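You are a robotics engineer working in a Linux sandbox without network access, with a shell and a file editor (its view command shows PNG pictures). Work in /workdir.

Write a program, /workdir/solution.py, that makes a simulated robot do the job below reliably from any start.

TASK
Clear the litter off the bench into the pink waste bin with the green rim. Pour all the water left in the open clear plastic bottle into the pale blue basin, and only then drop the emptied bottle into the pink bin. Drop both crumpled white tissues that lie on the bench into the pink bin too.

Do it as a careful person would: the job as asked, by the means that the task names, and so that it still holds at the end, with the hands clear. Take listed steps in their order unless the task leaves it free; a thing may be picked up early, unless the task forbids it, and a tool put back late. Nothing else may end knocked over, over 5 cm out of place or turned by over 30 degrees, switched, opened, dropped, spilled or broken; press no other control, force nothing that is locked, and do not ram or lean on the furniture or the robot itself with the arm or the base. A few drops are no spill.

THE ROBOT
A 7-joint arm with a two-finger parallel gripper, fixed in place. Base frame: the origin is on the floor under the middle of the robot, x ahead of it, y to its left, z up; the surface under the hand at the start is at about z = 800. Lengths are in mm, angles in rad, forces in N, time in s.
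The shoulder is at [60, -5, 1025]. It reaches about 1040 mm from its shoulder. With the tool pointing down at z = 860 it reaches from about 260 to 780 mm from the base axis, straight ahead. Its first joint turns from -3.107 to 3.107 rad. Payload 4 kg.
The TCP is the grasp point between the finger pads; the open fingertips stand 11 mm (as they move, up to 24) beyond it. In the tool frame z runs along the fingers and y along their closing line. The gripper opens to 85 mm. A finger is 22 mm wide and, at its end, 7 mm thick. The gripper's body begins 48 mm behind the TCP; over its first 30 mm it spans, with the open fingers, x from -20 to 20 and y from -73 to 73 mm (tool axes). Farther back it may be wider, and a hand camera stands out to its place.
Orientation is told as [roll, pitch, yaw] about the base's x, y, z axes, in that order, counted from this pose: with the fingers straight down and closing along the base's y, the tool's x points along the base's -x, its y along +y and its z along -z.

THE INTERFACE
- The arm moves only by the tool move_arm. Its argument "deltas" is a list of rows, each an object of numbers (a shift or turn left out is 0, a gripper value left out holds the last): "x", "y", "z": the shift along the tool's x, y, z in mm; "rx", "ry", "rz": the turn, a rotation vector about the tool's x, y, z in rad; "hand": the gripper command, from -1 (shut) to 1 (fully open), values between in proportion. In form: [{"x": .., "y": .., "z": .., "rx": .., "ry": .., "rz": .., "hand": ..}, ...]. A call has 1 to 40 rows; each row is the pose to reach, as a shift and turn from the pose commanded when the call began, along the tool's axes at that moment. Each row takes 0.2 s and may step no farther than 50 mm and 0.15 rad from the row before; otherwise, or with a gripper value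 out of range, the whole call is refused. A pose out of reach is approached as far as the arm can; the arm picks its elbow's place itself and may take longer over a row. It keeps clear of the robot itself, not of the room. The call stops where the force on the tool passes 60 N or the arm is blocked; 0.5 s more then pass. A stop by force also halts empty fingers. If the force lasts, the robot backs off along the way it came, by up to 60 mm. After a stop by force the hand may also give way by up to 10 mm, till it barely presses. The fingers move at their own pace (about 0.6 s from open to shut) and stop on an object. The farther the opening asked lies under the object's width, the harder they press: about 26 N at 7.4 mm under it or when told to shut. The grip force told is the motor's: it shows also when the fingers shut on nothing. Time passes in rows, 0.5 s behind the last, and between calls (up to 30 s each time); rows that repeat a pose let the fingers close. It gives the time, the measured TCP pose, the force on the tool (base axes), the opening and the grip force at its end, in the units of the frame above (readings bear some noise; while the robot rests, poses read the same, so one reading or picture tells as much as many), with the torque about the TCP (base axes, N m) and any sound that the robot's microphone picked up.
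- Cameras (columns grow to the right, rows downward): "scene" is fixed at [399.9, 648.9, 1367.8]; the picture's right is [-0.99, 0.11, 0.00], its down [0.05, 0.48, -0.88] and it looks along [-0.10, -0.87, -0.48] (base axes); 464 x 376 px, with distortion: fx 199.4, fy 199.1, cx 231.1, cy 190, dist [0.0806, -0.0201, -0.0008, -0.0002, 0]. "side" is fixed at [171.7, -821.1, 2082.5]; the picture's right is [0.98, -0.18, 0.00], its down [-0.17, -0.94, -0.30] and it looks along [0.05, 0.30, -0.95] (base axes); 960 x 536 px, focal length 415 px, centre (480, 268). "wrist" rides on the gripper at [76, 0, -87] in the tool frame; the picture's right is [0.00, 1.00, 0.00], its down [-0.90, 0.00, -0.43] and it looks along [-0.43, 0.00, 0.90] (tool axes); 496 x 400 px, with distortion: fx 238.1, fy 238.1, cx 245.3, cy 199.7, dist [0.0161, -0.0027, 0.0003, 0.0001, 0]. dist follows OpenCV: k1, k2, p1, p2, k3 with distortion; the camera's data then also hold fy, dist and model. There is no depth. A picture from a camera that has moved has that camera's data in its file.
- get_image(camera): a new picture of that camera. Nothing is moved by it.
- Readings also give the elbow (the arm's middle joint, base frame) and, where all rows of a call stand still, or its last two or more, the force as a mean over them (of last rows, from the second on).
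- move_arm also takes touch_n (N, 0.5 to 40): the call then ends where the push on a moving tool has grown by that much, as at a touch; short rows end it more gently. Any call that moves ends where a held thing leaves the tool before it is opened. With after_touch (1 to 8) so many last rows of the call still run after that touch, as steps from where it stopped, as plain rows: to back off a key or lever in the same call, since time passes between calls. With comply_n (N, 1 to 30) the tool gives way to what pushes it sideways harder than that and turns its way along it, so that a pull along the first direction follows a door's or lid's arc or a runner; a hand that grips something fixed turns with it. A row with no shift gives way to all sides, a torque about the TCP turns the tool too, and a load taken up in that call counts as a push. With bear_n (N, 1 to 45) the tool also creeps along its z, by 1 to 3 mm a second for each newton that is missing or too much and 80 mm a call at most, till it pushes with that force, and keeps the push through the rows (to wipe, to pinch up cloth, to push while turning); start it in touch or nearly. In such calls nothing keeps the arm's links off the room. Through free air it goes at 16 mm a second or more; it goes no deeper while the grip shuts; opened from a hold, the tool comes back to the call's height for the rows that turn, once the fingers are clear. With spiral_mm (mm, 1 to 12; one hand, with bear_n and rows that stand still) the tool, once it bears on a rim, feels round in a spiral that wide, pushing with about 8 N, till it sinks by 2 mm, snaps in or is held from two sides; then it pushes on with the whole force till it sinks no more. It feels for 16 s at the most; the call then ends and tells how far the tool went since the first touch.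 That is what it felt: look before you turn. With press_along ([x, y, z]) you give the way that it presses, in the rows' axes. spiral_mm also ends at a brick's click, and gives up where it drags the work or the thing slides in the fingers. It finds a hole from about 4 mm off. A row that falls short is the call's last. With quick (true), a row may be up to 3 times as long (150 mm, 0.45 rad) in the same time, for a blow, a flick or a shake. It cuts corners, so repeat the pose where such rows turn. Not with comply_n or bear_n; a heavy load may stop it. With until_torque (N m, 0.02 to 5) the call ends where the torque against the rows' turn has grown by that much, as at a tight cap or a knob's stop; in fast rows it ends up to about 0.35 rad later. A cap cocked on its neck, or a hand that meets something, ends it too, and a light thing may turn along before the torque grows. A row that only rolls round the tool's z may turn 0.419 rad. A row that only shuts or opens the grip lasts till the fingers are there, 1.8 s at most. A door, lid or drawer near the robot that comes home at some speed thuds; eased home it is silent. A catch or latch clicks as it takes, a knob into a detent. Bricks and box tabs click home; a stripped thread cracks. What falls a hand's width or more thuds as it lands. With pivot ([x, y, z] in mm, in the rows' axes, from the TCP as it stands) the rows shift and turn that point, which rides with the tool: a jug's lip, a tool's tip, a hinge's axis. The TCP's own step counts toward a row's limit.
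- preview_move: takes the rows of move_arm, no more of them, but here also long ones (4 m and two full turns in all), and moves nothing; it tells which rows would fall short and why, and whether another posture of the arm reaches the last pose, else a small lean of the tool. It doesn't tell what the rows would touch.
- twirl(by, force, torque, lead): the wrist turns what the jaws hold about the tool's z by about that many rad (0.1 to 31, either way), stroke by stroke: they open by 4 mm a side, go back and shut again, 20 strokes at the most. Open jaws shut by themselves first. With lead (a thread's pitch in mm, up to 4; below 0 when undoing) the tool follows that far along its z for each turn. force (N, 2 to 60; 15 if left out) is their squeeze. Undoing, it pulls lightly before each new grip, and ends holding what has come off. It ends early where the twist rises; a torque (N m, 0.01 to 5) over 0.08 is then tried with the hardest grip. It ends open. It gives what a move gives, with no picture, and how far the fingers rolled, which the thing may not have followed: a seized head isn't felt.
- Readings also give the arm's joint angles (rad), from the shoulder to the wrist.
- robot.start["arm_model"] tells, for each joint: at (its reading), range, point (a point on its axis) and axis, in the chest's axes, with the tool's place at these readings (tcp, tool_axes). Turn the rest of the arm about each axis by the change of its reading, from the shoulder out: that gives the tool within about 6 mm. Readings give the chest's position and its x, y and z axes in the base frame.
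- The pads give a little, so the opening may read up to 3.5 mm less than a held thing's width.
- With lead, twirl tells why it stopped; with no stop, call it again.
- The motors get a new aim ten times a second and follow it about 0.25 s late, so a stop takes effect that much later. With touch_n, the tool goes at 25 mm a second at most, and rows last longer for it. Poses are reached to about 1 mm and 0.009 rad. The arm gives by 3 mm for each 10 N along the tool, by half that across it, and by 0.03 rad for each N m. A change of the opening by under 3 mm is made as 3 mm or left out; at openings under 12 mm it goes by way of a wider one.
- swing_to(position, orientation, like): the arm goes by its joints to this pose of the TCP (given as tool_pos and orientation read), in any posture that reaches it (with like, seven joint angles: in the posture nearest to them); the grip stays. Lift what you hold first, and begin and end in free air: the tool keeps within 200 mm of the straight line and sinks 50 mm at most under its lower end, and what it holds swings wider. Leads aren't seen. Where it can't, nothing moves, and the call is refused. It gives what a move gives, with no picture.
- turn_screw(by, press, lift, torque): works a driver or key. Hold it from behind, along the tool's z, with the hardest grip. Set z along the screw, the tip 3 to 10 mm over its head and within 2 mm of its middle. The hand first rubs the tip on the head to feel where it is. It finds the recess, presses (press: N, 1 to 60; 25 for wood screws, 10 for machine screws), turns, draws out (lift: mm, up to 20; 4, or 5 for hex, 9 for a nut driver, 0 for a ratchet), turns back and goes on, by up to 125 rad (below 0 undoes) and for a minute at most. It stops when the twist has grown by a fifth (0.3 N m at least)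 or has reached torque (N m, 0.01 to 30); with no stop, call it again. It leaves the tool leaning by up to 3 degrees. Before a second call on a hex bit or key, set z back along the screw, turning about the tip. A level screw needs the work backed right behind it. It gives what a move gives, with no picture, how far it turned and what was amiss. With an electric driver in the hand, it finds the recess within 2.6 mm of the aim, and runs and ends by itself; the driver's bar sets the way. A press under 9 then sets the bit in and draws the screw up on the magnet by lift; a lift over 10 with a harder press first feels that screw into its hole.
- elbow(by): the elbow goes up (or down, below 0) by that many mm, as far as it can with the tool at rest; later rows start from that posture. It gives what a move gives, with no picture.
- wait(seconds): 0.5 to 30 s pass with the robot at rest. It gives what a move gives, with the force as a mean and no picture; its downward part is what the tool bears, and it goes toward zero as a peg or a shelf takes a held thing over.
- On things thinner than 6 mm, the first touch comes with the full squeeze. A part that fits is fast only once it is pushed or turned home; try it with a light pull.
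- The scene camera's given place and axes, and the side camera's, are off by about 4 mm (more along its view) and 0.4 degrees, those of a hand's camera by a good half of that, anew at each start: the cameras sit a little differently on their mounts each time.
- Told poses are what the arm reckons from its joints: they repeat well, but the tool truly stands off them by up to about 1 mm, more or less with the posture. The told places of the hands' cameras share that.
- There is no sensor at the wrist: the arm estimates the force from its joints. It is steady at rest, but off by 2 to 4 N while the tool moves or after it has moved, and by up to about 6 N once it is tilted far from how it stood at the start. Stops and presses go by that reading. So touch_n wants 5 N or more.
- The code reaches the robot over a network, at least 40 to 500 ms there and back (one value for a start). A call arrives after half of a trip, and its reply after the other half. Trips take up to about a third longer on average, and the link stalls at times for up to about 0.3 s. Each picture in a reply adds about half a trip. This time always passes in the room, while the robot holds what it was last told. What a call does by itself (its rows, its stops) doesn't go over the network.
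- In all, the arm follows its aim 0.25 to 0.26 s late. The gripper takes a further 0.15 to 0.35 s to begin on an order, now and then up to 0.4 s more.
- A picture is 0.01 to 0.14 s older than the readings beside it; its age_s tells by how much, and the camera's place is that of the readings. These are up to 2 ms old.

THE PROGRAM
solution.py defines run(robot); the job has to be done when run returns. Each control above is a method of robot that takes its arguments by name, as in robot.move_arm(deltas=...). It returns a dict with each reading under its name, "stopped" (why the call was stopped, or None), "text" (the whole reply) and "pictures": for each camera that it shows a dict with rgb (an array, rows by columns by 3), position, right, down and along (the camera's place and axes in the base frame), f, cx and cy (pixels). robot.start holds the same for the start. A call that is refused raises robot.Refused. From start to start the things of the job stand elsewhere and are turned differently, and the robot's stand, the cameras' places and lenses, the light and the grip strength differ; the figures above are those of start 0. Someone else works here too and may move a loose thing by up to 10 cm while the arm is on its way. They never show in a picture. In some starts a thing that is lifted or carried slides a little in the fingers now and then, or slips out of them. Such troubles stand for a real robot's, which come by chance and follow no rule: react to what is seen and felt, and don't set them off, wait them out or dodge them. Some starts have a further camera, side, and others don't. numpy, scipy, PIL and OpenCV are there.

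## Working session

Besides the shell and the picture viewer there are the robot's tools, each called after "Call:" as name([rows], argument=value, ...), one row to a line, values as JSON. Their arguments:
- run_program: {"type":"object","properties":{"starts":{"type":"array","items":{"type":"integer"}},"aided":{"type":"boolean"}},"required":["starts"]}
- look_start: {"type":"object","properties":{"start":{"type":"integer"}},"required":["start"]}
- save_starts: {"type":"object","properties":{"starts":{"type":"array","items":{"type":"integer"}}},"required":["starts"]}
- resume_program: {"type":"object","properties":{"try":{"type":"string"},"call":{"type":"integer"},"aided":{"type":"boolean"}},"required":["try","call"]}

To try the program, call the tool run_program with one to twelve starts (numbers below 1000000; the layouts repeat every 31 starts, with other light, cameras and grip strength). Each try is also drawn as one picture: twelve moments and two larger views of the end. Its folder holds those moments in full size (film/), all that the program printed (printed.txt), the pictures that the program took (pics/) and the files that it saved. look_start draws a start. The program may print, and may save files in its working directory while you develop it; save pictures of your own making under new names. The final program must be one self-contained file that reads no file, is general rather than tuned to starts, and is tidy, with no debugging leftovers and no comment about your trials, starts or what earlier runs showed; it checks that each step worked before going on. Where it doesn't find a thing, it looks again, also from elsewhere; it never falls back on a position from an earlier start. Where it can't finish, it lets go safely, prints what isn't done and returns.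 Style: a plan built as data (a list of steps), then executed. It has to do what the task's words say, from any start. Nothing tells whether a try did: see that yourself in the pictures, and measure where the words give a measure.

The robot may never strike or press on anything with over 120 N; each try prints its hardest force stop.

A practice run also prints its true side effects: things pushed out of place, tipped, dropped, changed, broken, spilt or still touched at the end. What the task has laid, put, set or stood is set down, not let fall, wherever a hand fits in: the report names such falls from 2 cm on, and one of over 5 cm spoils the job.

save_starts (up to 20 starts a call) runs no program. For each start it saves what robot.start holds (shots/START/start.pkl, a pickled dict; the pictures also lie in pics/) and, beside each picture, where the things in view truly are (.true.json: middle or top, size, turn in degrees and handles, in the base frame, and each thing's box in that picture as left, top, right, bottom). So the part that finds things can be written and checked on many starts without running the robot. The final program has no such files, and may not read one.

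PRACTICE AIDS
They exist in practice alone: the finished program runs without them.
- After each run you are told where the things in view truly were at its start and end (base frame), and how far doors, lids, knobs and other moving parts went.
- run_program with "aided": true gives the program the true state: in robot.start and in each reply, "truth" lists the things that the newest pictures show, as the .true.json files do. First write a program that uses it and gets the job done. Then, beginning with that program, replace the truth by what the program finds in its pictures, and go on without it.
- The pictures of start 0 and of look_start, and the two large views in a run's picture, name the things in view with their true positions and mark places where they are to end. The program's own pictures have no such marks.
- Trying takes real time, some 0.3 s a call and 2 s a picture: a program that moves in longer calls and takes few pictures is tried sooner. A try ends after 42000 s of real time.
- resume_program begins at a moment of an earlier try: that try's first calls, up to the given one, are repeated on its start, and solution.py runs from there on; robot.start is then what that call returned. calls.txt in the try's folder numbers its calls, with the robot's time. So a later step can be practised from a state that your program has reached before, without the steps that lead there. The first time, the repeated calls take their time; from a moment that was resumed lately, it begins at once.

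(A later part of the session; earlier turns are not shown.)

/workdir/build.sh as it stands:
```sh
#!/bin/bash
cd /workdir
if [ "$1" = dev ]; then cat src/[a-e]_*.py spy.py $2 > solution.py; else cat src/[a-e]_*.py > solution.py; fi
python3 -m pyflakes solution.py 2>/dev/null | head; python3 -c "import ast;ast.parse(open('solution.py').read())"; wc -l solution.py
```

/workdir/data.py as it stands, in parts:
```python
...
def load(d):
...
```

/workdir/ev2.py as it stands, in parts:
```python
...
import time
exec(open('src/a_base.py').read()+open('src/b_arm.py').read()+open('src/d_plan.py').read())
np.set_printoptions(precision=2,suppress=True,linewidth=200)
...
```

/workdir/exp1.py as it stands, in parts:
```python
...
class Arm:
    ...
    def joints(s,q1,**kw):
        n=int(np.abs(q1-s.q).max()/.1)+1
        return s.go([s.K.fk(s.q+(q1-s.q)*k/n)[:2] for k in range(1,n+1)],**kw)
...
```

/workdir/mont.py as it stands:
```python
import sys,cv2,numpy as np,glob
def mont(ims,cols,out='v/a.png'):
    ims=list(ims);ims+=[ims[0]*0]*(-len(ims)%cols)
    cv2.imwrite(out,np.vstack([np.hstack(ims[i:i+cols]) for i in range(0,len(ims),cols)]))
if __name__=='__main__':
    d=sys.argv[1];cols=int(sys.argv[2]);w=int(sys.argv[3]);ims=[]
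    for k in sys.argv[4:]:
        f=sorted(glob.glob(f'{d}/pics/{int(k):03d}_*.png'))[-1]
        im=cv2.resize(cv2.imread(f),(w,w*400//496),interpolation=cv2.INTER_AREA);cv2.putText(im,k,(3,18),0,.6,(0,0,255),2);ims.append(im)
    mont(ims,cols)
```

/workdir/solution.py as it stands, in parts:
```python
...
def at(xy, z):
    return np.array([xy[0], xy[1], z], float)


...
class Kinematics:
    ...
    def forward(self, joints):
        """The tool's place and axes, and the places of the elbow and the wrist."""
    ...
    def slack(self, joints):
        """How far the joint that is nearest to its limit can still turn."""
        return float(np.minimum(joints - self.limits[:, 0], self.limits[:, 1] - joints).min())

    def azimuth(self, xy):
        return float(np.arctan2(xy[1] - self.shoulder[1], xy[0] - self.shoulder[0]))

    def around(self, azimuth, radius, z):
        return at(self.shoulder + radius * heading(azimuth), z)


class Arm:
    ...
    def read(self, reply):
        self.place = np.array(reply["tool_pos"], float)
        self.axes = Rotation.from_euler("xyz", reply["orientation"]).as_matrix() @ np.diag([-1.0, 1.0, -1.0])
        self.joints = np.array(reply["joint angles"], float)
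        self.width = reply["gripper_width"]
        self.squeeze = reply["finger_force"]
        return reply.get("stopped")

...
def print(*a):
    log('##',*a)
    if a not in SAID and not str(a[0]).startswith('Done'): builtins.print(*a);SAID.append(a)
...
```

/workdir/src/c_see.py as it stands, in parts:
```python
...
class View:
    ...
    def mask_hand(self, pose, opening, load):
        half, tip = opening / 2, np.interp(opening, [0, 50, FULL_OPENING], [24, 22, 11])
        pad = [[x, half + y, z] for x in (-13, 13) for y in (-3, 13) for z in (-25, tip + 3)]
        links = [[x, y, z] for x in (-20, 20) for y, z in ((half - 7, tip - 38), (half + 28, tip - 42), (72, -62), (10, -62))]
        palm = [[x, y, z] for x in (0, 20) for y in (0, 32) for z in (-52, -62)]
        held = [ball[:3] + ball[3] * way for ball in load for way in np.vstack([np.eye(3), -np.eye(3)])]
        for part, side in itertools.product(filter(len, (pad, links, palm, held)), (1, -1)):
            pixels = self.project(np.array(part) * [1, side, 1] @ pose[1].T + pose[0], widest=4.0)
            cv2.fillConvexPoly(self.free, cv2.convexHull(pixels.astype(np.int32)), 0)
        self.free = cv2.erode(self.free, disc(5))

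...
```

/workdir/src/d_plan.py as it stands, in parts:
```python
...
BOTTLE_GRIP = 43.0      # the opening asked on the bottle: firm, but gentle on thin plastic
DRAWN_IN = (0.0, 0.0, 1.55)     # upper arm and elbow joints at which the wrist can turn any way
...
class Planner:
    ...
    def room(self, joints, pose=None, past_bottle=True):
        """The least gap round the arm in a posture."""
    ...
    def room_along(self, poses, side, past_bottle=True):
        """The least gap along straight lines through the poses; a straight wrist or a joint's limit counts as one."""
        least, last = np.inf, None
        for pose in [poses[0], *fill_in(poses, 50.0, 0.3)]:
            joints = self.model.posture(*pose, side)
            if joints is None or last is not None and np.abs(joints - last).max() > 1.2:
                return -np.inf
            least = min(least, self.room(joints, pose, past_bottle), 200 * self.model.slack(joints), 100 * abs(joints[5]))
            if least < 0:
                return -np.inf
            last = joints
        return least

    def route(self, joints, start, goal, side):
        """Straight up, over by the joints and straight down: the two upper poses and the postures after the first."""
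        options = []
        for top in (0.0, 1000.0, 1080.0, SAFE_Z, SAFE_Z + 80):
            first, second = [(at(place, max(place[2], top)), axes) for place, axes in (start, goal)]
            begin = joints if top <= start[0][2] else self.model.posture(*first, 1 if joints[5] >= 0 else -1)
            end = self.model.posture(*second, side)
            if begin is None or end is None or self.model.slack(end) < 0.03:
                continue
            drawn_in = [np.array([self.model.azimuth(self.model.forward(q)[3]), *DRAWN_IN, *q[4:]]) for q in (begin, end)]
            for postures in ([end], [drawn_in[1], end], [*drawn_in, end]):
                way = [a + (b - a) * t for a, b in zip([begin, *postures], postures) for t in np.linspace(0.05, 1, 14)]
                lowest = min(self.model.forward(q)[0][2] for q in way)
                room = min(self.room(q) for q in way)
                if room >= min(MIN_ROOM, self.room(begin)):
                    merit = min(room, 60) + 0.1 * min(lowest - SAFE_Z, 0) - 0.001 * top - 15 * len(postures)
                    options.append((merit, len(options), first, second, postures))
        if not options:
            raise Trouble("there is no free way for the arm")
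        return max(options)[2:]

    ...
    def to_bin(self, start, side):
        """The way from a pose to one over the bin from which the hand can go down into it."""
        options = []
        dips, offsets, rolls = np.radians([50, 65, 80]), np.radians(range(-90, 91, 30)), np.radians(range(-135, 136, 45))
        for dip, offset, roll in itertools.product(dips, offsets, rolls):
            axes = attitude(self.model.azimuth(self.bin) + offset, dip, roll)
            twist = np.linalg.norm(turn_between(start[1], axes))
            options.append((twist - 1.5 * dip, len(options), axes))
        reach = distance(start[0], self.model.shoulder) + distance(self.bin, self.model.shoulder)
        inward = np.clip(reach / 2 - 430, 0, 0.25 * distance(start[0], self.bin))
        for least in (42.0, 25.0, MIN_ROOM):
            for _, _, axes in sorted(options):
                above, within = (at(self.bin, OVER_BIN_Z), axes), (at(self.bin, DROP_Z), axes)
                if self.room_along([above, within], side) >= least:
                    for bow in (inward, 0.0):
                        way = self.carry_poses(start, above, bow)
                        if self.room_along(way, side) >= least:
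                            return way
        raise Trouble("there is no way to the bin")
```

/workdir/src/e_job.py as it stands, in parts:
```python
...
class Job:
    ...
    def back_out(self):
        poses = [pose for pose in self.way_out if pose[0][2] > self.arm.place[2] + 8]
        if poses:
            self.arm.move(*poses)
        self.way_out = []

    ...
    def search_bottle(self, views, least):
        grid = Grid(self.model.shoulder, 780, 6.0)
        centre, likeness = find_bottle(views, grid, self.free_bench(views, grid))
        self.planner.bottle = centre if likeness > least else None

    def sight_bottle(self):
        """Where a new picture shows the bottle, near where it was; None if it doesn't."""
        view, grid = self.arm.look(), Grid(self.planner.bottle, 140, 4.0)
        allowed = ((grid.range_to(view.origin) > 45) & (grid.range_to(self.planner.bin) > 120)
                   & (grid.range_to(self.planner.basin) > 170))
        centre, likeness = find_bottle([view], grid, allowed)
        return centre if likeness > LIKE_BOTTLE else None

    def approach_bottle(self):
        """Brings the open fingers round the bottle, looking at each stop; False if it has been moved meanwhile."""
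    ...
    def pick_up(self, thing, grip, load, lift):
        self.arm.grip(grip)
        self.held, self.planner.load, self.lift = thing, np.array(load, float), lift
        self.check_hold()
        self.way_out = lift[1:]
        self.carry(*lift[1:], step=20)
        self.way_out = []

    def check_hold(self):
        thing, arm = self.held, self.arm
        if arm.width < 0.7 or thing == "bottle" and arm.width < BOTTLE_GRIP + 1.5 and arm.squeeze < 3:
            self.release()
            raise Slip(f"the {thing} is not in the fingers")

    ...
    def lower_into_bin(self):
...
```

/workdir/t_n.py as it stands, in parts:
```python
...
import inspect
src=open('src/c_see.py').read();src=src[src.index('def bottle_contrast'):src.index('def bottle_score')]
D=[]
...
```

```bash
cd /workdir && ./build.sh && awk 'length>120{print FILENAME": "FNR": "length}' solution.py; grep -n "print\|open(\|truth" solution.py; python3 - <<'EOF'
import ast,re
s=open('/workdir/solution.py').read();t=ast.parse(s)
names=[n.name for n in ast.walk(t) if isinstance(n,(ast.FunctionDef,ast.ClassDef))]+[x.id for n in t.body if isinstance(n,ast.Assign) for g in n.targets for x in ast.walk(g) if isinstance(x,ast.Name)]+re.findall(r'self\.(\w+)\s*[,=]',s)
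print([n for n in set(names) if len(re.findall(r'\b'+n+r'\b',s))<2])
EOF
cat src/e_job.py
```

```text
1017 solution.py
solution.py: 246: 126
solution.py: 529: 122
solution.py: 544: 122
solution.py: 634: 121
999:            print(f"{aim}: {error}")
1015:        print(f"Not done: {aim} ({trouble})")
1017:        print("Done: the water is in the basin; the bottle and both tissues are in the bin.")
['run']


# ---------------------------------------------------------------- the job

LIKE_BOTTLE = 0.2       # the least likeness at which a thing is taken for the standing bottle
POUR_ROLLS = np.radians([*range(6, 60, 6), *range(60, 124, 2), *range(124, 171, 5)])


class Job:
    """The steps of the job, and what is known so far."""

    def __init__(self, robot):
        self.arm = Arm(robot)
        self.model = self.arm.model
        self.planner = Planner(self.model)
        self.surveys = 0
        self.views = None       # pictures of the bench that are yet to be searched for the bottle
        self.tissues = []       # sightings that are yet to be followed up
        self.grasp = None
        self.held = None        # "bottle", "tissue" or nothing
        self.lift = []          # the poses through which the held thing was lifted
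        self.way_out = []       # the poses that lead the hand back up from among the things

    # ------------------------------------------------ getting about and looking

    def travel(self, *poses, side=1):
        """Brings the empty hand to the last pose: straight if that is near and free, else by way of the others."""
        arm, goal = self.arm, poses[-1]
        near = distance(arm.place, goal[0]) < 60 and np.linalg.norm(turn_between(arm.axes, goal[1])) < 0.5
        if near and side == arm.side and self.planner.room_along([arm.pose, goal], side) >= MIN_ROOM:
            way = [goal]
        else:
            self.back_out()
            first, second, postures = self.planner.route(arm.joints, arm.pose, poses[0], side)
            if first[0][2] > arm.place[2] + 3:
                arm.move(first)
            for joints in postures[:-1]:
                arm.swing(joints)
            arm.swing(postures[-1], second)
            way = poses
        self.way_out = poses[::-1]
        if not arm.is_at(goal):
            arm.move(*way)

    def back_out(self):
        poses = [pose for pose in self.way_out if pose[0][2] > self.arm.place[2] + 8]
        if poses:
            self.arm.move(*poses)
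        self.way_out = []

    def survey(self, height, azimuths=None):
        """Pictures of the bench from above, from the bin to past the basin; each survey looks from other places."""
        if azimuths is None:
            low, high = sorted(map(self.model.azimuth, (self.planner.bin, self.planner.basin)))
            azimuths = np.linspace(high + 0.05, low - 0.3, int((high - low + 0.35) / 0.6) + 2)
        shift, radius = ((0.0, 440), (0.08, 430), (-0.15, 470), (0.22, 400))[self.surveys % 4]
        self.surveys += 1
        views = []
        for azimuth in np.add(azimuths, shift):
            self.travel((self.model.around(azimuth, radius, height), attitude(azimuth, np.pi / 2, 2.85)))
            views.append(self.arm.look())
        return views

    def free_bench(self, views, grid):
        """The cells of the bench that are within reach and clear of the bin and the basin."""
        reach = grid.range_to(self.model.shoulder)
        return (bench_top(views, grid) & (reach > 170) & (reach < 780)
                & (grid.range_to(self.planner.bin) > 95) & (grid.range_to(self.planner.basin) > 150))

    def sight_vessel(self, vessel, views, least):
        """Looks for the bin or the basin near where it was; returns how far off it now is, or infinity if unseen."""
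        old = getattr(self.planner, vessel)
        centre, score = find_rim(views, RIMS[vessel], old, 150)
        if score < least:
            return np.inf
        setattr(self.planner, vessel, centre)
        return distance(centre, old)

    def find_vessels(self):
        """Roughly by the fixed cameras, or else in a sweep all round; then exactly from above."""
        for look in (self.arm.look_from_room, lambda: self.survey(1220, np.linspace(0.9, -2.1, 6))):
            views = look()
            rough = {vessel: find_rim(views, rim, self.model.shoulder, 1000) for vessel, rim in RIMS.items()}
            if min(score for _, score in rough.values()) > 0.15:
                self.planner.bin, self.planner.basin = rough["bin"][0], rough["basin"][0]
                self.views = self.survey(1220)
                if max(self.sight_vessel(vessel, self.views, 0.15) for vessel in RIMS) < np.inf:
                    return
        raise Trouble("the bin or the basin is not in sight")

    def search_bench(self, height):
        """A new survey, which also tells if the bin or the basin has been moved."""
        views = self.survey(height)
        for vessel in RIMS:
            self.sight_vessel(vessel, views, 0.5)
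        return views

    # ------------------------------------------------ the standing bottle

    def search_bottle(self, views, least):
        grid = Grid(self.model.shoulder, 780, 6.0)
        centre, likeness = find_bottle(views, grid, self.free_bench(views, grid))
        self.planner.bottle = centre if likeness > least else None

    def sight_bottle(self):
        """Where a new picture shows the bottle, near where it was; None if it doesn't."""
        view, grid = self.arm.look(), Grid(self.planner.bottle, 140, 4.0)
        allowed = ((grid.range_to(view.origin) > 45) & (grid.range_to(self.planner.bin) > 120)
                   & (grid.range_to(self.planner.basin) > 170))
        centre, likeness = find_bottle([view], grid, allowed)
        return centre if likeness > LIKE_BOTTLE else None

    def approach_bottle(self):
        """Brings the open fingers round the bottle, looking at each stop; False if it has been moved meanwhile."""
        arm, planner = self.arm, self.planner
        self.grasp = planner.bottle_grasp()
        hover, before = planner.bottle_poses(self.grasp)[:2]
        for way in ([hover], [hover, before]):
            self.travel(*way, side=self.grasp.side)
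            expected, planner.bottle = planner.bottle, self.sight_bottle()
            if planner.bottle is None:
                raise Trouble("the bottle is no longer where it was")
            if distance(planner.bottle, expected) > 18:
                return False
        before, around = planner.bottle_poses(self.grasp)[1:3]
        arm.move(before, around, step=20)
        centre = self.sight_bottle()
        off = np.zeros(3) if centre is None else at(centre - planner.bottle, 0)
        if abs(off @ around[1][:, 1]) > 14 or np.linalg.norm(off) > 60:
            self.back_out()
            planner.bottle = centre
            return False
        return True

    def take_bottle(self):
        """Takes the standing bottle from its side, so that it can be poured."""
        if self.held:
            return
        if self.planner.bottle is None:
            views, self.views = self.views or self.search_bench(1220), None
            self.search_bottle(views, 0.7 * LIKE_BOTTLE)
        if self.planner.bottle is None:
            raise Trouble("no standing bottle is in sight")
        if not any(self.approach_bottle() for _ in range(4)):
            raise Trouble("the bottle is not found at the same place twice")
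        lift, self.planner.bottle = self.planner.bottle_poses(self.grasp)[2:], None
        axis = self.arm.axes.T @ UP
        self.pick_up("bottle", BOTTLE_GRIP, [[*axis * h, r] for h, r in ((-55, 25), (0, 25), (25, 25), (70, 15))], lift)

    def pour(self):
        """Pours, and once more unless the water's dark surface is seen to have gone."""
        arm, planner = self.arm, self.planner
        self.back_out()
        for _ in range(3):
            way = planner.pouring(arm.pose, arm.side, self.grasp.dip)
            if way is None:
                raise Trouble("there is no room to pour")
            upright, *poses = [planner.pour_pose(way[0], self.grasp.dip, way[1], roll) for roll in (0.0, *POUR_ROLLS)]
            self.carry(*planner.carry_poses(arm.pose, upright)[1:], step=25)
            view = arm.look(planner.load)
            if self.vessel_shift("basin", view) < 45:
                break
        else:
            raise Trouble("the basin is not seen under the bottle")
        shade = water_shade(view, arm.place)
        for _ in range(2):
            stopped = arm.rows(poses)
            arm.wait(0.5 if stopped else 3.0)
            self.check_hold()
            tipped = arm.is_at(poses[-1], 30.0, 0.15)
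            reached = int(np.argmin([np.linalg.norm(turn_between(arm.axes, axes)) for _, axes in poses]))
            self.carry(*poses[reached::-8], upright)
            if not tipped:
                raise Trouble("the bottle could not be tipped right over")
            before, shade = shade, water_shade(arm.look(), arm.place)
            if (shade - before).max() > 0.12:
                return

    # ------------------------------------------------ lying things

    def lying_things(self, thing, views, centre, half):
        """The tissues, or the bottle on its side, that the views show round a point; plainest first."""
        grid = Grid(centre, half, 2.0)
        allowed = self.free_bench(views, grid)
        if self.planner.bottle is not None:
            allowed &= grid.range_to(self.planner.bottle) > 60
        return find_lying(LOOKS[thing], views, grid, allowed)

    def pinch_up(self, thing, seen):
        """Takes a lying thing from above, looking again at each stop on the way down; False if it isn't there."""
        pinch, stops = PINCHES[thing], 0
        for _ in range(8):
            above, near, down = self.planner.pinch_poses(seen, pinch, self.arm.axes)
            self.travel(*[above, near][:stops + 1])
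            if stops == 2:
                self.arm.move(down, step=20, opening=pinch.opening)
                self.pick_up(thing, pinch.grip, pinch.load, [down, near, above])
                return True
            found = [(distance(other.centre, seen.centre), other)
                     for other in self.lying_things(thing, [self.arm.look()], seen.centre, 240)]
            found = [(gap, other) for gap, other in found if gap < 140]
            if not found:
                break
            gap, seen = max(found, key=lambda pair: pair[1].strength / (40 + pair[0]))
            stops = stops + 1 if gap < 25 else 0
        return False

    def take_emptied_bottle(self):
        """It is still in the hand, unless it has slipped out between the basin and the bin; it may stand or lie."""
        if self.held:
            return
        views = self.search_bench(1220)
        self.search_bottle(views, LIKE_BOTTLE)
        if self.planner.bottle is not None:
            self.take_bottle()
            return
        sightings = self.lying_things("bottle", views, (self.planner.basin + self.planner.bin) / 2, 400)
        if not any(self.pinch_up("bottle", seen) for seen in sightings):
            raise Trouble("the bottle is not in sight on the bench")

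    def search_tissues(self):
        self.tissues = self.lying_things("tissue", self.search_bench(1130), self.model.shoulder, 780)

    def follow_sightings(self):
        while self.tissues and not self.held:
            self.pinch_up("tissue", self.tissues.pop(0))

    def take_tissue(self):
        self.follow_sightings()
        if not self.held:
            self.search_tissues()
            self.follow_sightings()
        if not self.held:
            raise Trouble("no tissue is in sight")

    def check_bench(self):
        """Looks the bench over once more, and bins any tissue that is still there."""
        if not self.held:
            self.search_tissues()
            self.follow_sightings()
        if self.held:
            self.drop_in_bin()
            raise Trouble("a tissue was still on the bench")

    # ------------------------------------------------ holding and letting go

    def pick_up(self, thing, grip, load, lift):
        self.arm.grip(grip)
        self.held, self.planner.load, self.lift = thing, np.array(load, float), lift
        self.check_hold()
        self.way_out = lift[1:]
        self.carry(*lift[1:], step=20)
        self.way_out = []

    def check_hold(self):
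        thing, arm = self.held, self.arm
        if arm.width < 0.7 or thing == "bottle" and arm.width < BOTTLE_GRIP + 1.5 and arm.squeeze < 3:
            self.release()
            raise Slip(f"the {thing} is not in the fingers")

    def carry(self, *poses, step=30.0):
        try:
            self.arm.move(*poses, step=step)
        except Trouble:
            self.arm.wait(1.0)
            self.check_hold()
            raise
        self.check_hold()

    def release(self):
        self.arm.grip(FULL_OPENING)
        self.held, self.planner.load = None, NOTHING

    def vessel_shift(self, vessel, view):
        """How far the vessel under the hand is from where it was: by the hand's picture, else by the fixed cameras."""
        shift = self.sight_vessel(vessel, [view], 0.06 if vessel == "basin" else 0.15)
        return shift if shift < np.inf else self.sight_vessel(vessel, self.arm.look_from_room(), 0.15)

    def lower_into_bin(self):
        arm, planner = self.arm, self.planner
        self.back_out()
        for _ in range(3):
            way = planner.to_bin(arm.pose, arm.side)
            self.carry(*way[1:])
            if self.vessel_shift("bin", arm.look(planner.load)) < 25:
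                above, within = [(at(planner.bin, z), way[-1][1]) for z in (OVER_BIN_Z, DROP_Z)]
                self.way_out = [above]
                self.carry(above, within)
                return
        raise Trouble("the bin is not seen under the hand")

    def drop_in_bin(self):
        """Lets go below the rim and looks in. A thing that slips out right over the bin has gone in too."""
        try:
            self.lower_into_bin()
            self.release()
        except Slip:
            if distance(self.arm.place, self.planner.bin) > 90:
                raise
        self.back_out()
        if bin_contents(self.arm.look(), self.planner.bin) < 2000:
            raise Trouble("nothing is seen in the bin")

    def put_back(self):
        """Sets what the hand holds down where it was taken, and draws the hand up."""
        arm, planner = self.arm, self.planner
        self.back_out()
        if not self.held:
            return
        top, axes = self.lift[-1]
        way = planner.carry_poses(arm.pose, (at(top, max(top[2], arm.place[2])), axes)) + self.lift[::-1]
        if planner.room_along(way, arm.side) < 0:
            raise Trouble("there is no free way back")
        self.carry(*way[1:], step=20)
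        if self.held == "bottle":
            planner.bottle = arm.place[:2]
        self.release()
        arm.move(*self.lift[1:])

    def withdraw(self):
        azimuth = self.model.azimuth(self.arm.place)
        self.travel((self.model.around(azimuth, 400, 1220), attitude(azimuth, np.pi / 2, 2.85)))


# ---------------------------------------------------------------- the plan

Task = namedtuple("Task", "aim needs steps")
FIND, POUR = "find the bin and the basin", "pour the bottle's water into the basin"
PLAN = [
    Task(FIND, None, [Job.find_vessels]),
    Task(POUR, FIND, [Job.take_bottle, Job.pour]),
    Task("drop the emptied bottle into the bin", POUR, [Job.take_emptied_bottle, Job.drop_in_bin]),
    Task("drop the first tissue into the bin", FIND, [Job.take_tissue, Job.drop_in_bin]),
    Task("drop the second tissue into the bin", FIND, [Job.take_tissue, Job.drop_in_bin]),
    Task("see that no tissue is left on the bench", FIND, [Job.check_bench]),
    Task("draw the hand clear", None, [Job.withdraw]),
]


def carry_out(job, aim, steps, attempts=5):
    """Does the steps, starting over after trouble; returns the last trouble, or None once they are done."""
    trouble = None
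    for _ in range(attempts):
        try:
            for step in steps:
                step(job)
            return None
        except (Trouble, job.arm.robot.Refused) as error:
            trouble = error
            print(f"{aim}: {error}")
    return trouble


def run(robot):
    job = Job(robot)
    undone = {}
    for aim, needs, steps in PLAN:
        if needs in undone:
            undone[aim] = f"could not {needs}"
        elif undone and job.held:
            undone[aim] = f"could not put the {job.held} back"
        elif trouble := carry_out(job, aim, steps):
            undone[aim] = trouble
            carry_out(job, "let go safely", [Job.put_back], attempts=2)
    for aim, trouble in undone.items():
        print(f"Not done: {aim} ({trouble})")
    if not undone:
        print("Done: the water is in the basin; the bottle and both tissues are in the bin.")
```

```bash
cd /workdir && python3 - <<'EOF'
def edit(p,*pairs):
    s=open(p).read()
    for old,new in pairs:
        assert s.count(old)==1,old
        s=s.replace(old,new)
    open(p,'w').write(s)
edit('src/e_job.py',
('''    def approach_bottle(self):
        """Brings the open fingers round the bottle, looking at each stop; False if it has been moved meanwhile."""
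''','''    def approach_bottle(self, last_look):
        """Brings the open fingers round the bottle, looking at each stop; False if it has been moved meanwhile.

        The last look, from so near, is the least sure one: it only ever calls for a fresh approach.
        """
'''),
('''        centre = self.sight_bottle()
        off = np.zeros(3) if centre is None else at(centre - planner.bottle, 0)
        if abs(off @ around[1][:, 1]) > 14 or np.linalg.norm(off) > 60:
            self.back_out()
            planner.bottle = centre
            return False
        return True
''','''        centre = self.sight_bottle() if last_look else None
        off = np.zeros(3) if centre is None else at(centre - planner.bottle, 0)
        if abs(off @ around[1][:, 1]) > 14 or np.linalg.norm(off) > 60:
            self.back_out()
            return False
        return True
'''),
("any(self.approach_bottle() for _ in range(4))","any(self.approach_bottle(last_look=number == 0) for number in range(4))"),
('''        self.pick_up("bottle", BOTTLE_GRIP, [[*axis * h, r] for h, r in ((-55, 25), (0, 25), (25, 25), (70, 15))], lift)
''','''        load = [[*axis * height, radius] for height, radius in ((-55, 25), (0, 25), (25, 25), (70, 15))]
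        self.pick_up("bottle", BOTTLE_GRIP, load, lift)
'''),
('''    def back_out(self):
''','''    def back_out(self):
        """Up along what is left of the way out."""
'''),
('''    def search_bottle(self, views, least):
''','''    def search_bottle(self, views, least):
        """Notes where on the bench the views show the bottle standing, if anywhere."""
'''),
('''    def check_hold(self):
''','''    def check_hold(self):
        """Empty fingers shut right up, or reach the opening asked without pressing."""
'''),
("if arm.width < 0.7 or thing == \"bottle\" and arm.width < BOTTLE_GRIP + 1.5 and arm.squeeze < 3:","if arm.width < 0.7 or (thing == \"bottle\" and arm.width < BOTTLE_GRIP + 1.5 and arm.squeeze < 3):"),
('''    def pick_up(self, thing, grip, load, lift):
''','''    def pick_up(self, thing, grip, load, lift):
        """Closes the fingers at the first of the lift's poses and goes up through the others."""
'''),
('''    def lower_into_bin(self):
''','''    def lower_into_bin(self):
        """Carries the thing over the bin, following it if it has been moved, and down past the rim."""
'''))
edit('src/c_see.py',
('''        links = [[x, y, z] for x in (-20, 20) for y, z in ((half - 7, tip - 38), (half + 28, tip - 42), (72, -62), (10, -62))]
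''','''        outline = (half - 7, tip - 38), (half + 28, tip - 42), (72, -62), (10, -62)
        links = [[x, y, z] for x in (-20, 20) for y, z in outline]
'''))
edit('src/d_plan.py',
('''            least = min(least, self.room(joints, pose, past_bottle), 200 * self.model.slack(joints), 100 * abs(joints[5]))
''','''            freedom = min(200 * self.model.slack(joints), 100 * abs(joints[5]))
            least = min(least, freedom, self.room(joints, pose, past_bottle))
'''),
('''            drawn_in = [np.array([self.model.azimuth(self.model.forward(q)[3]), *DRAWN_IN, *q[4:]]) for q in (begin, end)]
''','''            drawn_in = [np.array([self.model.azimuth(self.model.forward(q)[3]), *DRAWN_IN, *q[4:]])
                        for q in (begin, end)]
'''),
('''        dips, offsets, rolls = np.radians([50, 65, 80]), np.radians(range(-90, 91, 30)), np.radians(range(-135, 136, 45))
''','''        dips, offsets, rolls = map(np.radians, ([50, 65, 80], range(-90, 91, 30), range(-135, 136, 45)))
'''))
EOF
./build.sh && awk 'length>120{print FILENAME": "FNR": "length}' solution.py; cp solution.py v/final_a.py; md5sum solution.py
```

```text
1028 solution.py
d6461467b35cb19eafca6eadf725d527  solution.py
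```

Call:
run_program(starts=[310,311,312,313,314,315,316,317,318,319,320,321])

```text
start 310: the program ran to its end; ended at 184 s after 90 calls; force stops 0; side effects: none; picture: runs/014_start310/film.png
truly, at the start (base frame, mm): empty water bottle middle [124.0, -401.0, 879.0], turned -35.0 degrees; pale blue basin middle [192.0, -733.0, 866.0], turned 128.0 degrees; pink waste bin middle [553.0, -338.0, 929.0], turned 136.0 degrees; crumpled tissue middle [295.0, -214.0, 812.0], its own corners [[288.0, -236.0, 805.0], [236.0, -245.0, 823.0], [335.0, -167.0, 819.0], [343.0, -175.0, 800.0]], 26% lying open; crumpled tissue middle [-15.0, -517.0, 812.0], its own corners [[37.0, -501.0, 808.0], [13.0, -477.0, 816.0], [-72.0, -518.0, 816.0], [-36.0, -572.0, 800.0]], 35% lying open
truly, at the end (base frame, mm): empty water bottle middle [556.0, -323.0, 829.0], turned -88.0 degrees; pale blue basin middle [192.0, -733.0, 866.0], turned 128.0 degrees; pink waste bin middle [554.0, -338.0, 929.0], turned 136.0 degrees; crumpled tissue middle [523.0, -371.0, 822.0], its own corners [[502.0, -354.0, 829.0], [471.0, -365.0, 825.0], [574.0, -377.0, 851.0], [578.0, -354.0, 813.0]], 22% lying open; crumpled tissue middle [589.0, -367.0, 815.0], its own corners [[638.0, -347.0, 814.0], [623.0, -335.0, 830.0], [541.0, -376.0, 824.0], [566.0, -421.0, 809.0]], 29% lying open
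truly, parts that move: spray bottle trigger turns from 0 (shut) to 20 (open) degrees: -0 at the start, -0 to -0 on the way, -0 at the end; cream cleaner flip lid turns from 0 (shut) to 150 (open) degrees: -0 at the start, -0 to -0 on the way, -0 at the end; second cream cleaner flip lid turns from 0 (shut) to 150 (open) degrees: -0 at the start, -0 to -0 on the way, -0 at the end; conditioner bottle flip lid turns from 0 (shut) to 150 (open) degrees: -0 at the start, -0 to -0 on the way, -0 at the end
Done: the water is in the basin; the bottle and both tissues are in the bin.

start 311: the program ran to its end; ended at 218 s after 90 calls; force stops 0; side effects: none; picture: runs/014_start311/film.png
truly, at the start (base frame, mm): empty water bottle middle [80.0, -419.0, 879.0], turned -40.0 degrees; pale blue basin middle [140.0, -776.0, 866.0], turned -135.0 degrees; pink waste bin middle [489.0, -312.0, 929.0], turned 136.0 degrees; crumpled tissue middle [260.0, -249.0, 812.0], its own corners [[253.0, -272.0, 805.0], [201.0, -281.0, 823.0], [299.0, -202.0, 819.0], [307.0, -211.0, 800.0]], 26% lying open; crumpled tissue middle [-51.0, -552.0, 812.0], its own corners [[2.0, -536.0, 808.0], [-23.0, -512.0, 816.0], [-107.0, -553.0, 816.0], [-71.0, -608.0, 800.0]], 35% lying open
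truly, at the end (base frame, mm): empty water bottle middle [493.0, -299.0, 829.0], turned -109.0 degrees; pale blue basin middle [140.0, -776.0, 866.0], turned -135.0 degrees; pink waste bin middle [489.0, -312.0, 929.0], turned 136.0 degrees; crumpled tissue middle [493.0, -310.0, 853.0], its own corners [[474.0, -324.0, 852.0], [486.0, -373.0, 847.0], [510.0, -254.0, 872.0], [485.0, -251.0, 861.0]], 27% lying open; crumpled tissue middle [490.0, -350.0, 816.0], its own corners [[540.0, -365.0, 811.0], [532.0, -331.0, 826.0], [451.0, -322.0, 830.0], [459.0, -391.0, 809.0]], 28% lying open
truly, parts that move: green bench drawer slides from 0 (shut) to 330 (open) mm: 0 at the start, 0 to 0 on the way, 0 at the end; blue bench drawer slides from 0 (shut) to 330 (open) mm: 0 at the start, 0 to 0 on the way, 0 at the end; spray bottle trigger turns from 0 (shut) to 20 (open) degrees: -0 at the start, -0 to -0 on the way, -0 at the end; cream cleaner flip lid turns from 0 (shut) to 150 (open) degrees: -0 at the start, -0 to -0 on the way, -0 at the end; second cream cleaner flip lid turns from 0 (shut) to 150 (open) degrees: -0 at the start, -0 to -0 on the way, -0 at the end
Done: the water is in the basin; the bottle and both tissues are in the bin.

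start 312: the program ran to its end; ended at 234 s after 92 calls; force stops 0; side effects: none; picture: runs/014_start312/film.png
truly, at the start (base frame, mm): empty water bottle middle [92.0, -420.0, 879.0], turned -73.0 degrees; pale blue basin middle [258.0, -844.0, 866.0], turned -48.0 degrees; pink waste bin middle [475.0, -435.0, 929.0], turned -61.0 degrees; crumpled tissue middle [295.0, -284.0, 812.0], its own corners [[288.0, -307.0, 805.0], [236.0, -316.0, 823.0], [335.0, -237.0, 819.0], [343.0, -246.0, 800.0]], 26% lying open; crumpled tissue middle [-15.0, -587.0, 812.0], its own corners [[37.0, -571.0, 808.0], [13.0, -548.0, 816.0], [-72.0, -589.0, 816.0], [-36.0, -643.0, 800.0]], 35% lying open
truly, at the end (base frame, mm): empty water bottle middle [475.0, -428.0, 829.0], turned -116.0 degrees; pale blue basin middle [258.0, -844.0, 866.0], turned -48.0 degrees; pink waste bin middle [475.0, -435.0, 929.0], turned -61.0 degrees; crumpled tissue middle [482.0, -475.0, 820.0], its own corners [[465.0, -460.0, 835.0], [416.0, -483.0, 822.0], [537.0, -494.0, 818.0], [540.0, -480.0, 835.0]], 22% lying open; crumpled tissue middle [446.0, -476.0, 811.0], its own corners [[489.0, -506.0, 805.0], [470.0, -506.0, 823.0], [420.0, -462.0, 840.0], [420.0, -428.0, 804.0]], 23% lying open
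truly, parts that move: green bench drawer slides from 0 (shut) to 330 (open) mm: 0 at the start, 0 to 0 on the way, 0 at the end; blue bench drawer slides from 0 (shut) to 330 (open) mm: 0 at the start, 0 to 0 on the way, 0 at the end; spray bottle trigger turns from 0 (shut) to 20 (open) degrees: -0 at the start, -0 to -0 on the way, -0 at the end
Done: the water is in the basin; the bottle and both tissues are in the bin.

start 313: the program ran to its end; ended at 208 s after 92 calls; force stops 0; side effects: none; picture: runs/014_start313/film.png
truly, at the start (base frame, mm): empty water bottle middle [297.0, -431.0, 879.0], turned 47.0 degrees; pale blue basin middle [175.0, -741.0, 866.0], turned -135.0 degrees; pink waste bin middle [513.0, -297.0, 929.0], turned -132.0 degrees; crumpled tissue middle [295.0, -214.0, 812.0], its own corners [[288.0, -236.0, 805.0], [236.0, -245.0, 823.0], [335.0, -167.0, 819.0], [343.0, -175.0, 800.0]], 26% lying open; crumpled tissue middle [-15.0, -517.0, 812.0], its own corners [[37.0, -501.0, 808.0], [13.0, -477.0, 816.0], [-72.0, -518.0, 816.0], [-36.0, -572.0, 800.0]], 35% lying open
truly, at the end (base frame, mm): empty water bottle middle [514.0, -279.0, 829.0], turned 94.0 degrees; pale blue basin middle [175.0, -741.0, 866.0], turned -135.0 degrees; pink waste bin middle [514.0, -297.0, 929.0], turned -132.0 degrees; crumpled tissue middle [514.0, -281.0, 854.0], its own corners [[501.0, -302.0, 859.0], [521.0, -345.0, 857.0], [518.0, -221.0, 866.0], [490.0, -227.0, 851.0]], 26% lying open; crumpled tissue middle [512.0, -328.0, 811.0], its own corners [[562.0, -310.0, 805.0], [551.0, -323.0, 829.0], [477.0, -332.0, 840.0], [482.0, -344.0, 805.0]], 24% lying open
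truly, parts that move: spray bottle trigger turns from 0 (shut) to 20 (open) degrees: -0 at the start, -0 to -0 on the way, -0 at the end
Done: the water is in the basin; the bottle and both tissues are in the bin.

start 314: the program ran to its end; ended at 222 s after 90 calls; force stops 0; side effects: none; picture: runs/014_start314/film.png
truly, at the start (base frame, mm): empty water bottle middle [100.0, -390.0, 879.0], turned 123.0 degrees; pale blue basin middle [217.0, -745.0, 866.0], turned -119.0 degrees; pink waste bin middle [540.0, -356.0, 929.0], turned 93.0 degrees; crumpled tissue middle [260.0, -249.0, 812.0], its own corners [[253.0, -272.0, 805.0], [201.0, -281.0, 823.0], [299.0, -202.0, 819.0], [307.0, -211.0, 800.0]], 26% lying open; crumpled tissue middle [-51.0, -552.0, 812.0], its own corners [[2.0, -536.0, 808.0], [-23.0, -512.0, 816.0], [-107.0, -553.0, 816.0], [-71.0, -608.0, 800.0]], 35% lying open
truly, at the end (base frame, mm): empty water bottle middle [540.0, -376.0, 828.0], turned -93.0 degrees; pale blue basin middle [217.0, -745.0, 866.0], turned -119.0 degrees; pink waste bin middle [540.0, -356.0, 929.0], turned 92.0 degrees; crumpled tissue middle [538.0, -324.0, 824.0], its own corners [[519.0, -334.0, 819.0], [479.0, -305.0, 834.0], [596.0, -333.0, 810.0], [587.0, -355.0, 830.0]], 26% lying open; crumpled tissue middle [527.0, -323.0, 812.0], its own corners [[577.0, -341.0, 810.0], [578.0, -323.0, 804.0], [504.0, -297.0, 808.0], [474.0, -330.0, 832.0]], 24% lying open
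truly, parts that move: blue bench drawer slides from 0 (shut) to 330 (open) mm: 0 at the start, 0 to 0 on the way, 0 at the end; spray bottle trigger turns from 0 (shut) to 20 (open) degrees: -0 at the start, -0 to -0 on the way, -0 at the end
Done: the water is in the basin; the bottle and both tissues are in the bin.

start 315: the program ran to its end; ended at 213 s after 95 calls; force stops 0; side effects: none; picture: runs/014_start315/film.png
truly, at the start (base frame, mm): empty water bottle middle [28.0, -423.0, 879.0], turned -153.0 degrees; pale blue basin middle [168.0, -744.0, 866.0], turned -52.0 degrees; pink waste bin middle [442.0, -415.0, 929.0], turned -44.0 degrees; crumpled tissue middle [260.0, -249.0, 812.0], its own corners [[253.0, -272.0, 805.0], [201.0, -281.0, 823.0], [299.0, -202.0, 819.0], [307.0, -211.0, 800.0]], 26% lying open; crumpled tissue middle [-51.0, -552.0, 812.0], its own corners [[2.0, -536.0, 808.0], [-23.0, -512.0, 816.0], [-107.0, -553.0, 816.0], [-71.0, -608.0, 800.0]], 35% lying open
truly, at the end (base frame, mm): empty water bottle middle [437.0, -432.0, 829.0], turned -115.0 degrees; pale blue basin middle [168.0, -744.0, 866.0], turned -52.0 degrees; pink waste bin middle [443.0, -415.0, 929.0], turned -44.0 degrees; crumpled tissue middle [444.0, -362.0, 821.0], its own corners [[424.0, -363.0, 831.0], [384.0, -359.0, 815.0], [494.0, -388.0, 820.0], [502.0, -379.0, 835.0]], 19% lying open; crumpled tissue middle [459.0, -406.0, 816.0], its own corners [[497.0, -445.0, 811.0], [503.0, -409.0, 821.0], [443.0, -365.0, 813.0], [403.0, -400.0, 804.0]], 24% lying open
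truly, parts that move: green bench drawer slides from 0 (shut) to 330 (open) mm: 0 at the start, 0 to 0 on the way, 0 at the end; spray bottle trigger turns from 0 (shut) to 20 (open) degrees: -0 at the start, -0 to -0 on the way, -0 at the end
Done: the water is in the basin; the bottle and both tissues are in the bin.

start 316: the program ran to its end; ended at 207 s after 94 calls; force stops 0; side effects: none; picture: runs/014_start316/film.png
truly, at the start (base frame, mm): empty water bottle middle [54.0, -462.0, 879.0], turned 67.0 degrees; pale blue basin middle [179.0, -780.0, 866.0], turned 43.0 degrees; pink waste bin middle [445.0, -448.0, 929.0], turned 124.0 degrees; crumpled tissue middle [260.0, -249.0, 812.0], its own corners [[253.0, -272.0, 805.0], [201.0, -281.0, 823.0], [299.0, -202.0, 819.0], [307.0, -211.0, 800.0]], 26% lying open; crumpled tissue middle [-51.0, -552.0, 812.0], its own corners [[2.0, -536.0, 808.0], [-23.0, -512.0, 816.0], [-107.0, -553.0, 816.0], [-71.0, -608.0, 800.0]], 35% lying open
truly, at the end (base frame, mm): empty water bottle middle [453.0, -434.0, 829.0], turned 74.0 degrees; pale blue basin middle [179.0, -780.0, 866.0], turned 43.0 degrees; pink waste bin middle [446.0, -449.0, 929.0], turned 124.0 degrees; crumpled tissue middle [418.0, -463.0, 821.0], its own corners [[399.0, -454.0, 815.0], [361.0, -445.0, 840.0], [474.0, -469.0, 807.0], [469.0, -487.0, 805.0]], 19% lying open; crumpled tissue middle [429.0, -490.0, 810.0], its own corners [[481.0, -503.0, 805.0], [467.0, -505.0, 828.0], [387.0, -491.0, 824.0], [385.0, -457.0, 804.0]], 24% lying open
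truly, parts that move: blue bench drawer slides from 0 (shut) to 330 (open) mm: 0 at the start, 0 to 0 on the way, 0 at the end; spray bottle trigger turns from 0 (shut) to 20 (open) degrees: -0 at the start, -0 to -0 on the way, -0 at the end; cream cleaner flip lid turns from 0 (shut) to 150 (open) degrees: -0 at the start, -0 to -0 on the way, -0 at the end; second cream cleaner flip lid turns from 0 (shut) to 150 (open) degrees: -0 at the start, -0 to -0 on the way, -0 at the end; conditioner bottle flip lid turns from 0 (shut) to 150 (open) degrees: -0 at the start, -0 to -0 on the way, -0 at the end
Done: the water is in the basin; the bottle and both tissues are in the bin.

start 317: the program ran to its end; ended at 211 s after 91 calls; force stops 0; side effects: none; picture: runs/014_start317/film.png
truly, at the start (base frame, mm): empty water bottle middle [243.0, -535.0, 879.0], turned 164.0 degrees; pale blue basin middle [175.0, -811.0, 866.0], turned -135.0 degrees; pink waste bin middle [457.0, -448.0, 929.0], turned 54.0 degrees; crumpled tissue middle [295.0, -285.0, 812.0], its own corners [[288.0, -307.0, 805.0], [236.0, -316.0, 823.0], [335.0, -237.0, 819.0], [343.0, -246.0, 800.0]], 26% lying open; crumpled tissue middle [-15.0, -587.0, 812.0], its own corners [[37.0, -571.0, 808.0], [12.0, -548.0, 816.0], [-72.0, -589.0, 816.0], [-36.0, -643.0, 800.0]], 35% lying open
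truly, at the end (base frame, mm): empty water bottle middle [462.0, -449.0, 829.0], turned -115.0 degrees; pale blue basin middle [175.0, -811.0, 866.0], turned -135.0 degrees; pink waste bin middle [458.0, -449.0, 929.0], turned 54.0 degrees; crumpled tissue middle [467.0, -492.0, 818.0], its own corners [[451.0, -478.0, 822.0], [405.0, -494.0, 830.0], [521.0, -506.0, 822.0], [523.0, -497.0, 833.0]], 21% lying open; crumpled tissue middle [415.0, -485.0, 812.0], its own corners [[453.0, -521.0, 805.0], [435.0, -523.0, 822.0], [390.0, -475.0, 844.0], [400.0, -432.0, 804.0]], 23% lying open
truly, parts that move: green bench drawer slides from 0 (shut) to 330 (open) mm: 0 at the start, 0 to 0 on the way, 0 at the end; blue bench drawer slides from 0 (shut) to 330 (open) mm: 0 at the start, 0 to 0 on the way, 0 at the end; spray bottle trigger turns from 0 (shut) to 20 (open) degrees: -0 at the start, -0 to -0 on the way, -0 at the end; cream cleaner flip lid turns from 0 (shut) to 150 (open) degrees: -0 at the start, -0 to -0 on the way, -0 at the end; second cream cleaner flip lid turns from 0 (shut) to 150 (open) degrees: -0 at the start, -0 to -0 on the way, -0 at the end
Done: the water is in the basin; the bottle and both tissues are in the bin.

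start 318: the program ran to its end; ended at 230 s after 101 calls; force stops 0; side effects: none; picture: runs/014_start318/film.png
truly, at the start (base frame, mm): empty water bottle middle [310.0, -410.0, 879.0], turned 39.0 degrees; pale blue basin middle [220.0, -786.0, 866.0], turned -43.0 degrees; pink waste bin middle [579.0, -285.0, 929.0], turned 5.0 degrees; crumpled tissue middle [295.0, -214.0, 812.0], its own corners [[288.0, -236.0, 805.0], [236.0, -245.0, 823.0], [335.0, -167.0, 819.0], [343.0, -175.0, 800.0]], 26% lying open; crumpled tissue middle [-15.0, -517.0, 812.0], its own corners [[37.0, -501.0, 808.0], [13.0, -477.0, 816.0], [-72.0, -518.0, 816.0], [-36.0, -572.0, 800.0]], 35% lying open
truly, at the end (base frame, mm): empty water bottle middle [579.0, -277.0, 829.0], turned 102.0 degrees; pale blue basin middle [220.0, -786.0, 866.0], turned -43.0 degrees; pink waste bin middle [580.0, -285.0, 929.0], turned 5.0 degrees; crumpled tissue middle [572.0, -330.0, 824.0], its own corners [[555.0, -321.0, 832.0], [515.0, -342.0, 833.0], [630.0, -350.0, 824.0], [628.0, -311.0, 825.0]], 25% lying open; crumpled tissue middle [593.0, -324.0, 809.0], its own corners [[645.0, -314.0, 805.0], [638.0, -335.0, 818.0], [550.0, -340.0, 813.0], [539.0, -308.0, 804.0]], 25% lying open
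truly, parts that move: blue bench drawer slides from 0 (shut) to 330 (open) mm: 0 at the start, 0 to 0 on the way, 0 at the end; green bench drawer slides from 0 (shut) to 330 (open) mm: 0 at the start, 0 to 0 on the way, 0 at the end; spray bottle trigger turns from 0 (shut) to 20 (open) degrees: -0 at the start, -0 to -0 on the way, -0 at the end
Done: the water is in the basin; the bottle and both tissues are in the bin.

start 319: the program ran to its end; ended at 227 s after 96 calls; force stops 0; side effects: none; picture: runs/014_start319/film.png
truly, at the start (base frame, mm): empty water bottle middle [81.0, -355.0, 879.0], turned -75.0 degrees; pale blue basin middle [175.0, -741.0, 866.0], turned -135.0 degrees; pink waste bin middle [470.0, -416.0, 929.0], turned 170.0 degrees; crumpled tissue middle [295.0, -214.0, 812.0], its own corners [[288.0, -236.0, 805.0], [236.0, -245.0, 823.0], [335.0, -167.0, 819.0], [343.0, -175.0, 800.0]], 26% lying open; crumpled tissue middle [-15.0, -517.0, 812.0], its own corners [[37.0, -501.0, 808.0], [12.0, -477.0, 816.0], [-72.0, -518.0, 816.0], [-36.0, -572.0, 800.0]], 35% lying open
truly, at the end (base frame, mm): empty water bottle middle [466.0, -428.0, 829.0], turned -104.0 degrees; pale blue basin middle [175.0, -741.0, 866.0], turned -135.0 degrees; pink waste bin middle [470.0, -416.0, 929.0], turned 170.0 degrees; crumpled tissue middle [469.0, -386.0, 814.0], its own corners [[452.0, -381.0, 805.0], [421.0, -348.0, 819.0], [526.0, -390.0, 817.0], [522.0, -405.0, 804.0]], 19% lying open; crumpled tissue middle [463.0, -468.0, 810.0], its own corners [[516.0, -473.0, 805.0], [504.0, -484.0, 823.0], [428.0, -476.0, 833.0], [415.0, -438.0, 804.0]], 24% lying open
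truly, parts that move: blue bench drawer slides from 0 (shut) to 330 (open) mm: 0 at the start, 0 to 0 on the way, 0 at the end; green bench drawer slides from 0 (shut) to 330 (open) mm: 0 at the start, 0 to 0 on the way, 0 at the end; spray bottle trigger turns from 0 (shut) to 20 (open) degrees: -0 at the start, -0 to -0 on the way, -0 at the end
Done: the water is in the basin; the bottle and both tissues are in the bin.

start 320: the program ran to its end; ended at 214 s after 89 calls; force stops 0; side effects: none; picture: runs/014_start320/film.png
truly, at the start (base frame, mm): empty water bottle middle [179.0, -391.0, 879.0], turned -175.0 degrees; pale blue basin middle [151.0, -764.0, 866.0], turned -57.0 degrees; pink waste bin middle [515.0, -342.0, 929.0], turned -65.0 degrees; crumpled tissue middle [260.0, -249.0, 812.0], its own corners [[253.0, -272.0, 805.0], [201.0, -281.0, 823.0], [299.0, -202.0, 819.0], [307.0, -211.0, 800.0]], 26% lying open; crumpled tissue middle [-51.0, -552.0, 812.0], its own corners [[2.0, -536.0, 808.0], [-23.0, -512.0, 816.0], [-107.0, -553.0, 816.0], [-71.0, -608.0, 800.0]], 35% lying open
truly, at the end (base frame, mm): empty water bottle middle [516.0, -343.0, 829.0], turned -87.0 degrees; pale blue basin middle [151.0, -764.0, 866.0], turned -57.0 degrees; pink waste bin middle [515.0, -342.0, 929.0], turned -66.0 degrees; crumpled tissue middle [503.0, -302.0, 813.0], its own corners [[482.0, -318.0, 806.0], [442.0, -300.0, 814.0], [562.0, -288.0, 809.0], [557.0, -321.0, 822.0]], 23% lying open; crumpled tissue middle [527.0, -380.0, 812.0], its own corners [[580.0, -377.0, 805.0], [568.0, -393.0, 825.0], [493.0, -391.0, 838.0], [477.0, -356.0, 804.0]], 25% lying open
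truly, parts that move: spray bottle trigger turns from 0 (shut) to 20 (open) degrees: -0 at the start, -0 to -0 on the way, -0 at the end
Done: the water is in the basin; the bottle and both tissues are in the bin.

start 321: the program ran to its end; ended at 223 s after 105 calls; force stops 0; side effects: none; picture: runs/014_start321/film.png
truly, at the start (base frame, mm): empty water bottle middle [383.0, -124.0, 879.0], turned 65.0 degrees; pale blue basin middle [647.0, -443.0, 866.0], turned -7.0 degrees; pink waste bin middle [553.0, 128.0, 929.0], turned -78.0 degrees; crumpled tissue middle [310.0, 8.0, 812.0], its own corners [[321.0, -13.0, 805.0], [290.0, -56.0, 823.0], [305.0, 69.0, 819.0], [316.0, 68.0, 800.0]], 26% lying open; crumpled tissue middle [305.0, -426.0, 812.0], its own corners [[330.0, -378.0, 808.0], [296.0, -378.0, 816.0], [265.0, -467.0, 816.0], [329.0, -480.0, 800.0]], 35% lying open
truly, at the end (base frame, mm): empty water bottle middle [553.0, 130.0, 829.0], turned 129.0 degrees; pale blue basin middle [647.0, -443.0, 866.0], turned -7.0 degrees; pink waste bin middle [554.0, 129.0, 929.0], turned -78.0 degrees; crumpled tissue middle [500.0, 153.0, 816.0], its own corners [[492.0, 137.0, 824.0], [482.0, 101.0, 819.0], [539.0, 192.0, 804.0], [540.0, 197.0, 822.0]], 21% lying open; crumpled tissue middle [533.0, 165.0, 827.0], its own corners [[577.0, 197.0, 821.0], [540.0, 201.0, 812.0], [491.0, 145.0, 830.0], [521.0, 117.0, 856.0]], 25% lying open
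truly, parts that move: spray bottle trigger turns from 0 (shut) to 20 (open) degrees: -0 at the start, -0 to -0 on the way, -0 at the end; second cream cleaner flip lid turns from 0 (shut) to 150 (open) degrees: -0 at the start, -0 to -0 on the way, -0 at the end; conditioner bottle flip lid turns from 0 (shut) to 150 (open) degrees: -0 at the start, -0 to -0 on the way, -0 at the end
Done: the water is in the basin; the bottle and both tissues are in the bin.
```

```bash
cd /workdir && cat > m4.py <<'EOF'
import sys,glob,json,cv2,numpy as np
from mont import mont
ims=[]
for d in sorted(glob.glob('runs/'+sys.argv[1])):
    F=sorted(glob.glob(d+'/pics/*_wrist.png'))[1:];C=[json.load(open(f[:-4]+'.json')) for f in F]
    pair=[(F[i],F[i+1]) for i in range(len(F)-1) if np.linalg.norm(np.subtract(C[i]['position'],C[i+1]['position']))<6 and 1150<C[i]['position'][2]<1215 and C[i]['along'][2]>-.85]
    if len(pair)!=1: print(d,len(pair))
    for f in pair[0]:
        im=cv2.resize(cv2.imread(f)[20:380,130:370],(180,270),interpolation=cv2.INTER_AREA);cv2.putText(im,d[-3:],(3,18),0,.6,(0,0,255),2);ims.append(im)
mont(ims,8)
EOF
python3 m4.py '014*'
```

```text
(no output)
```

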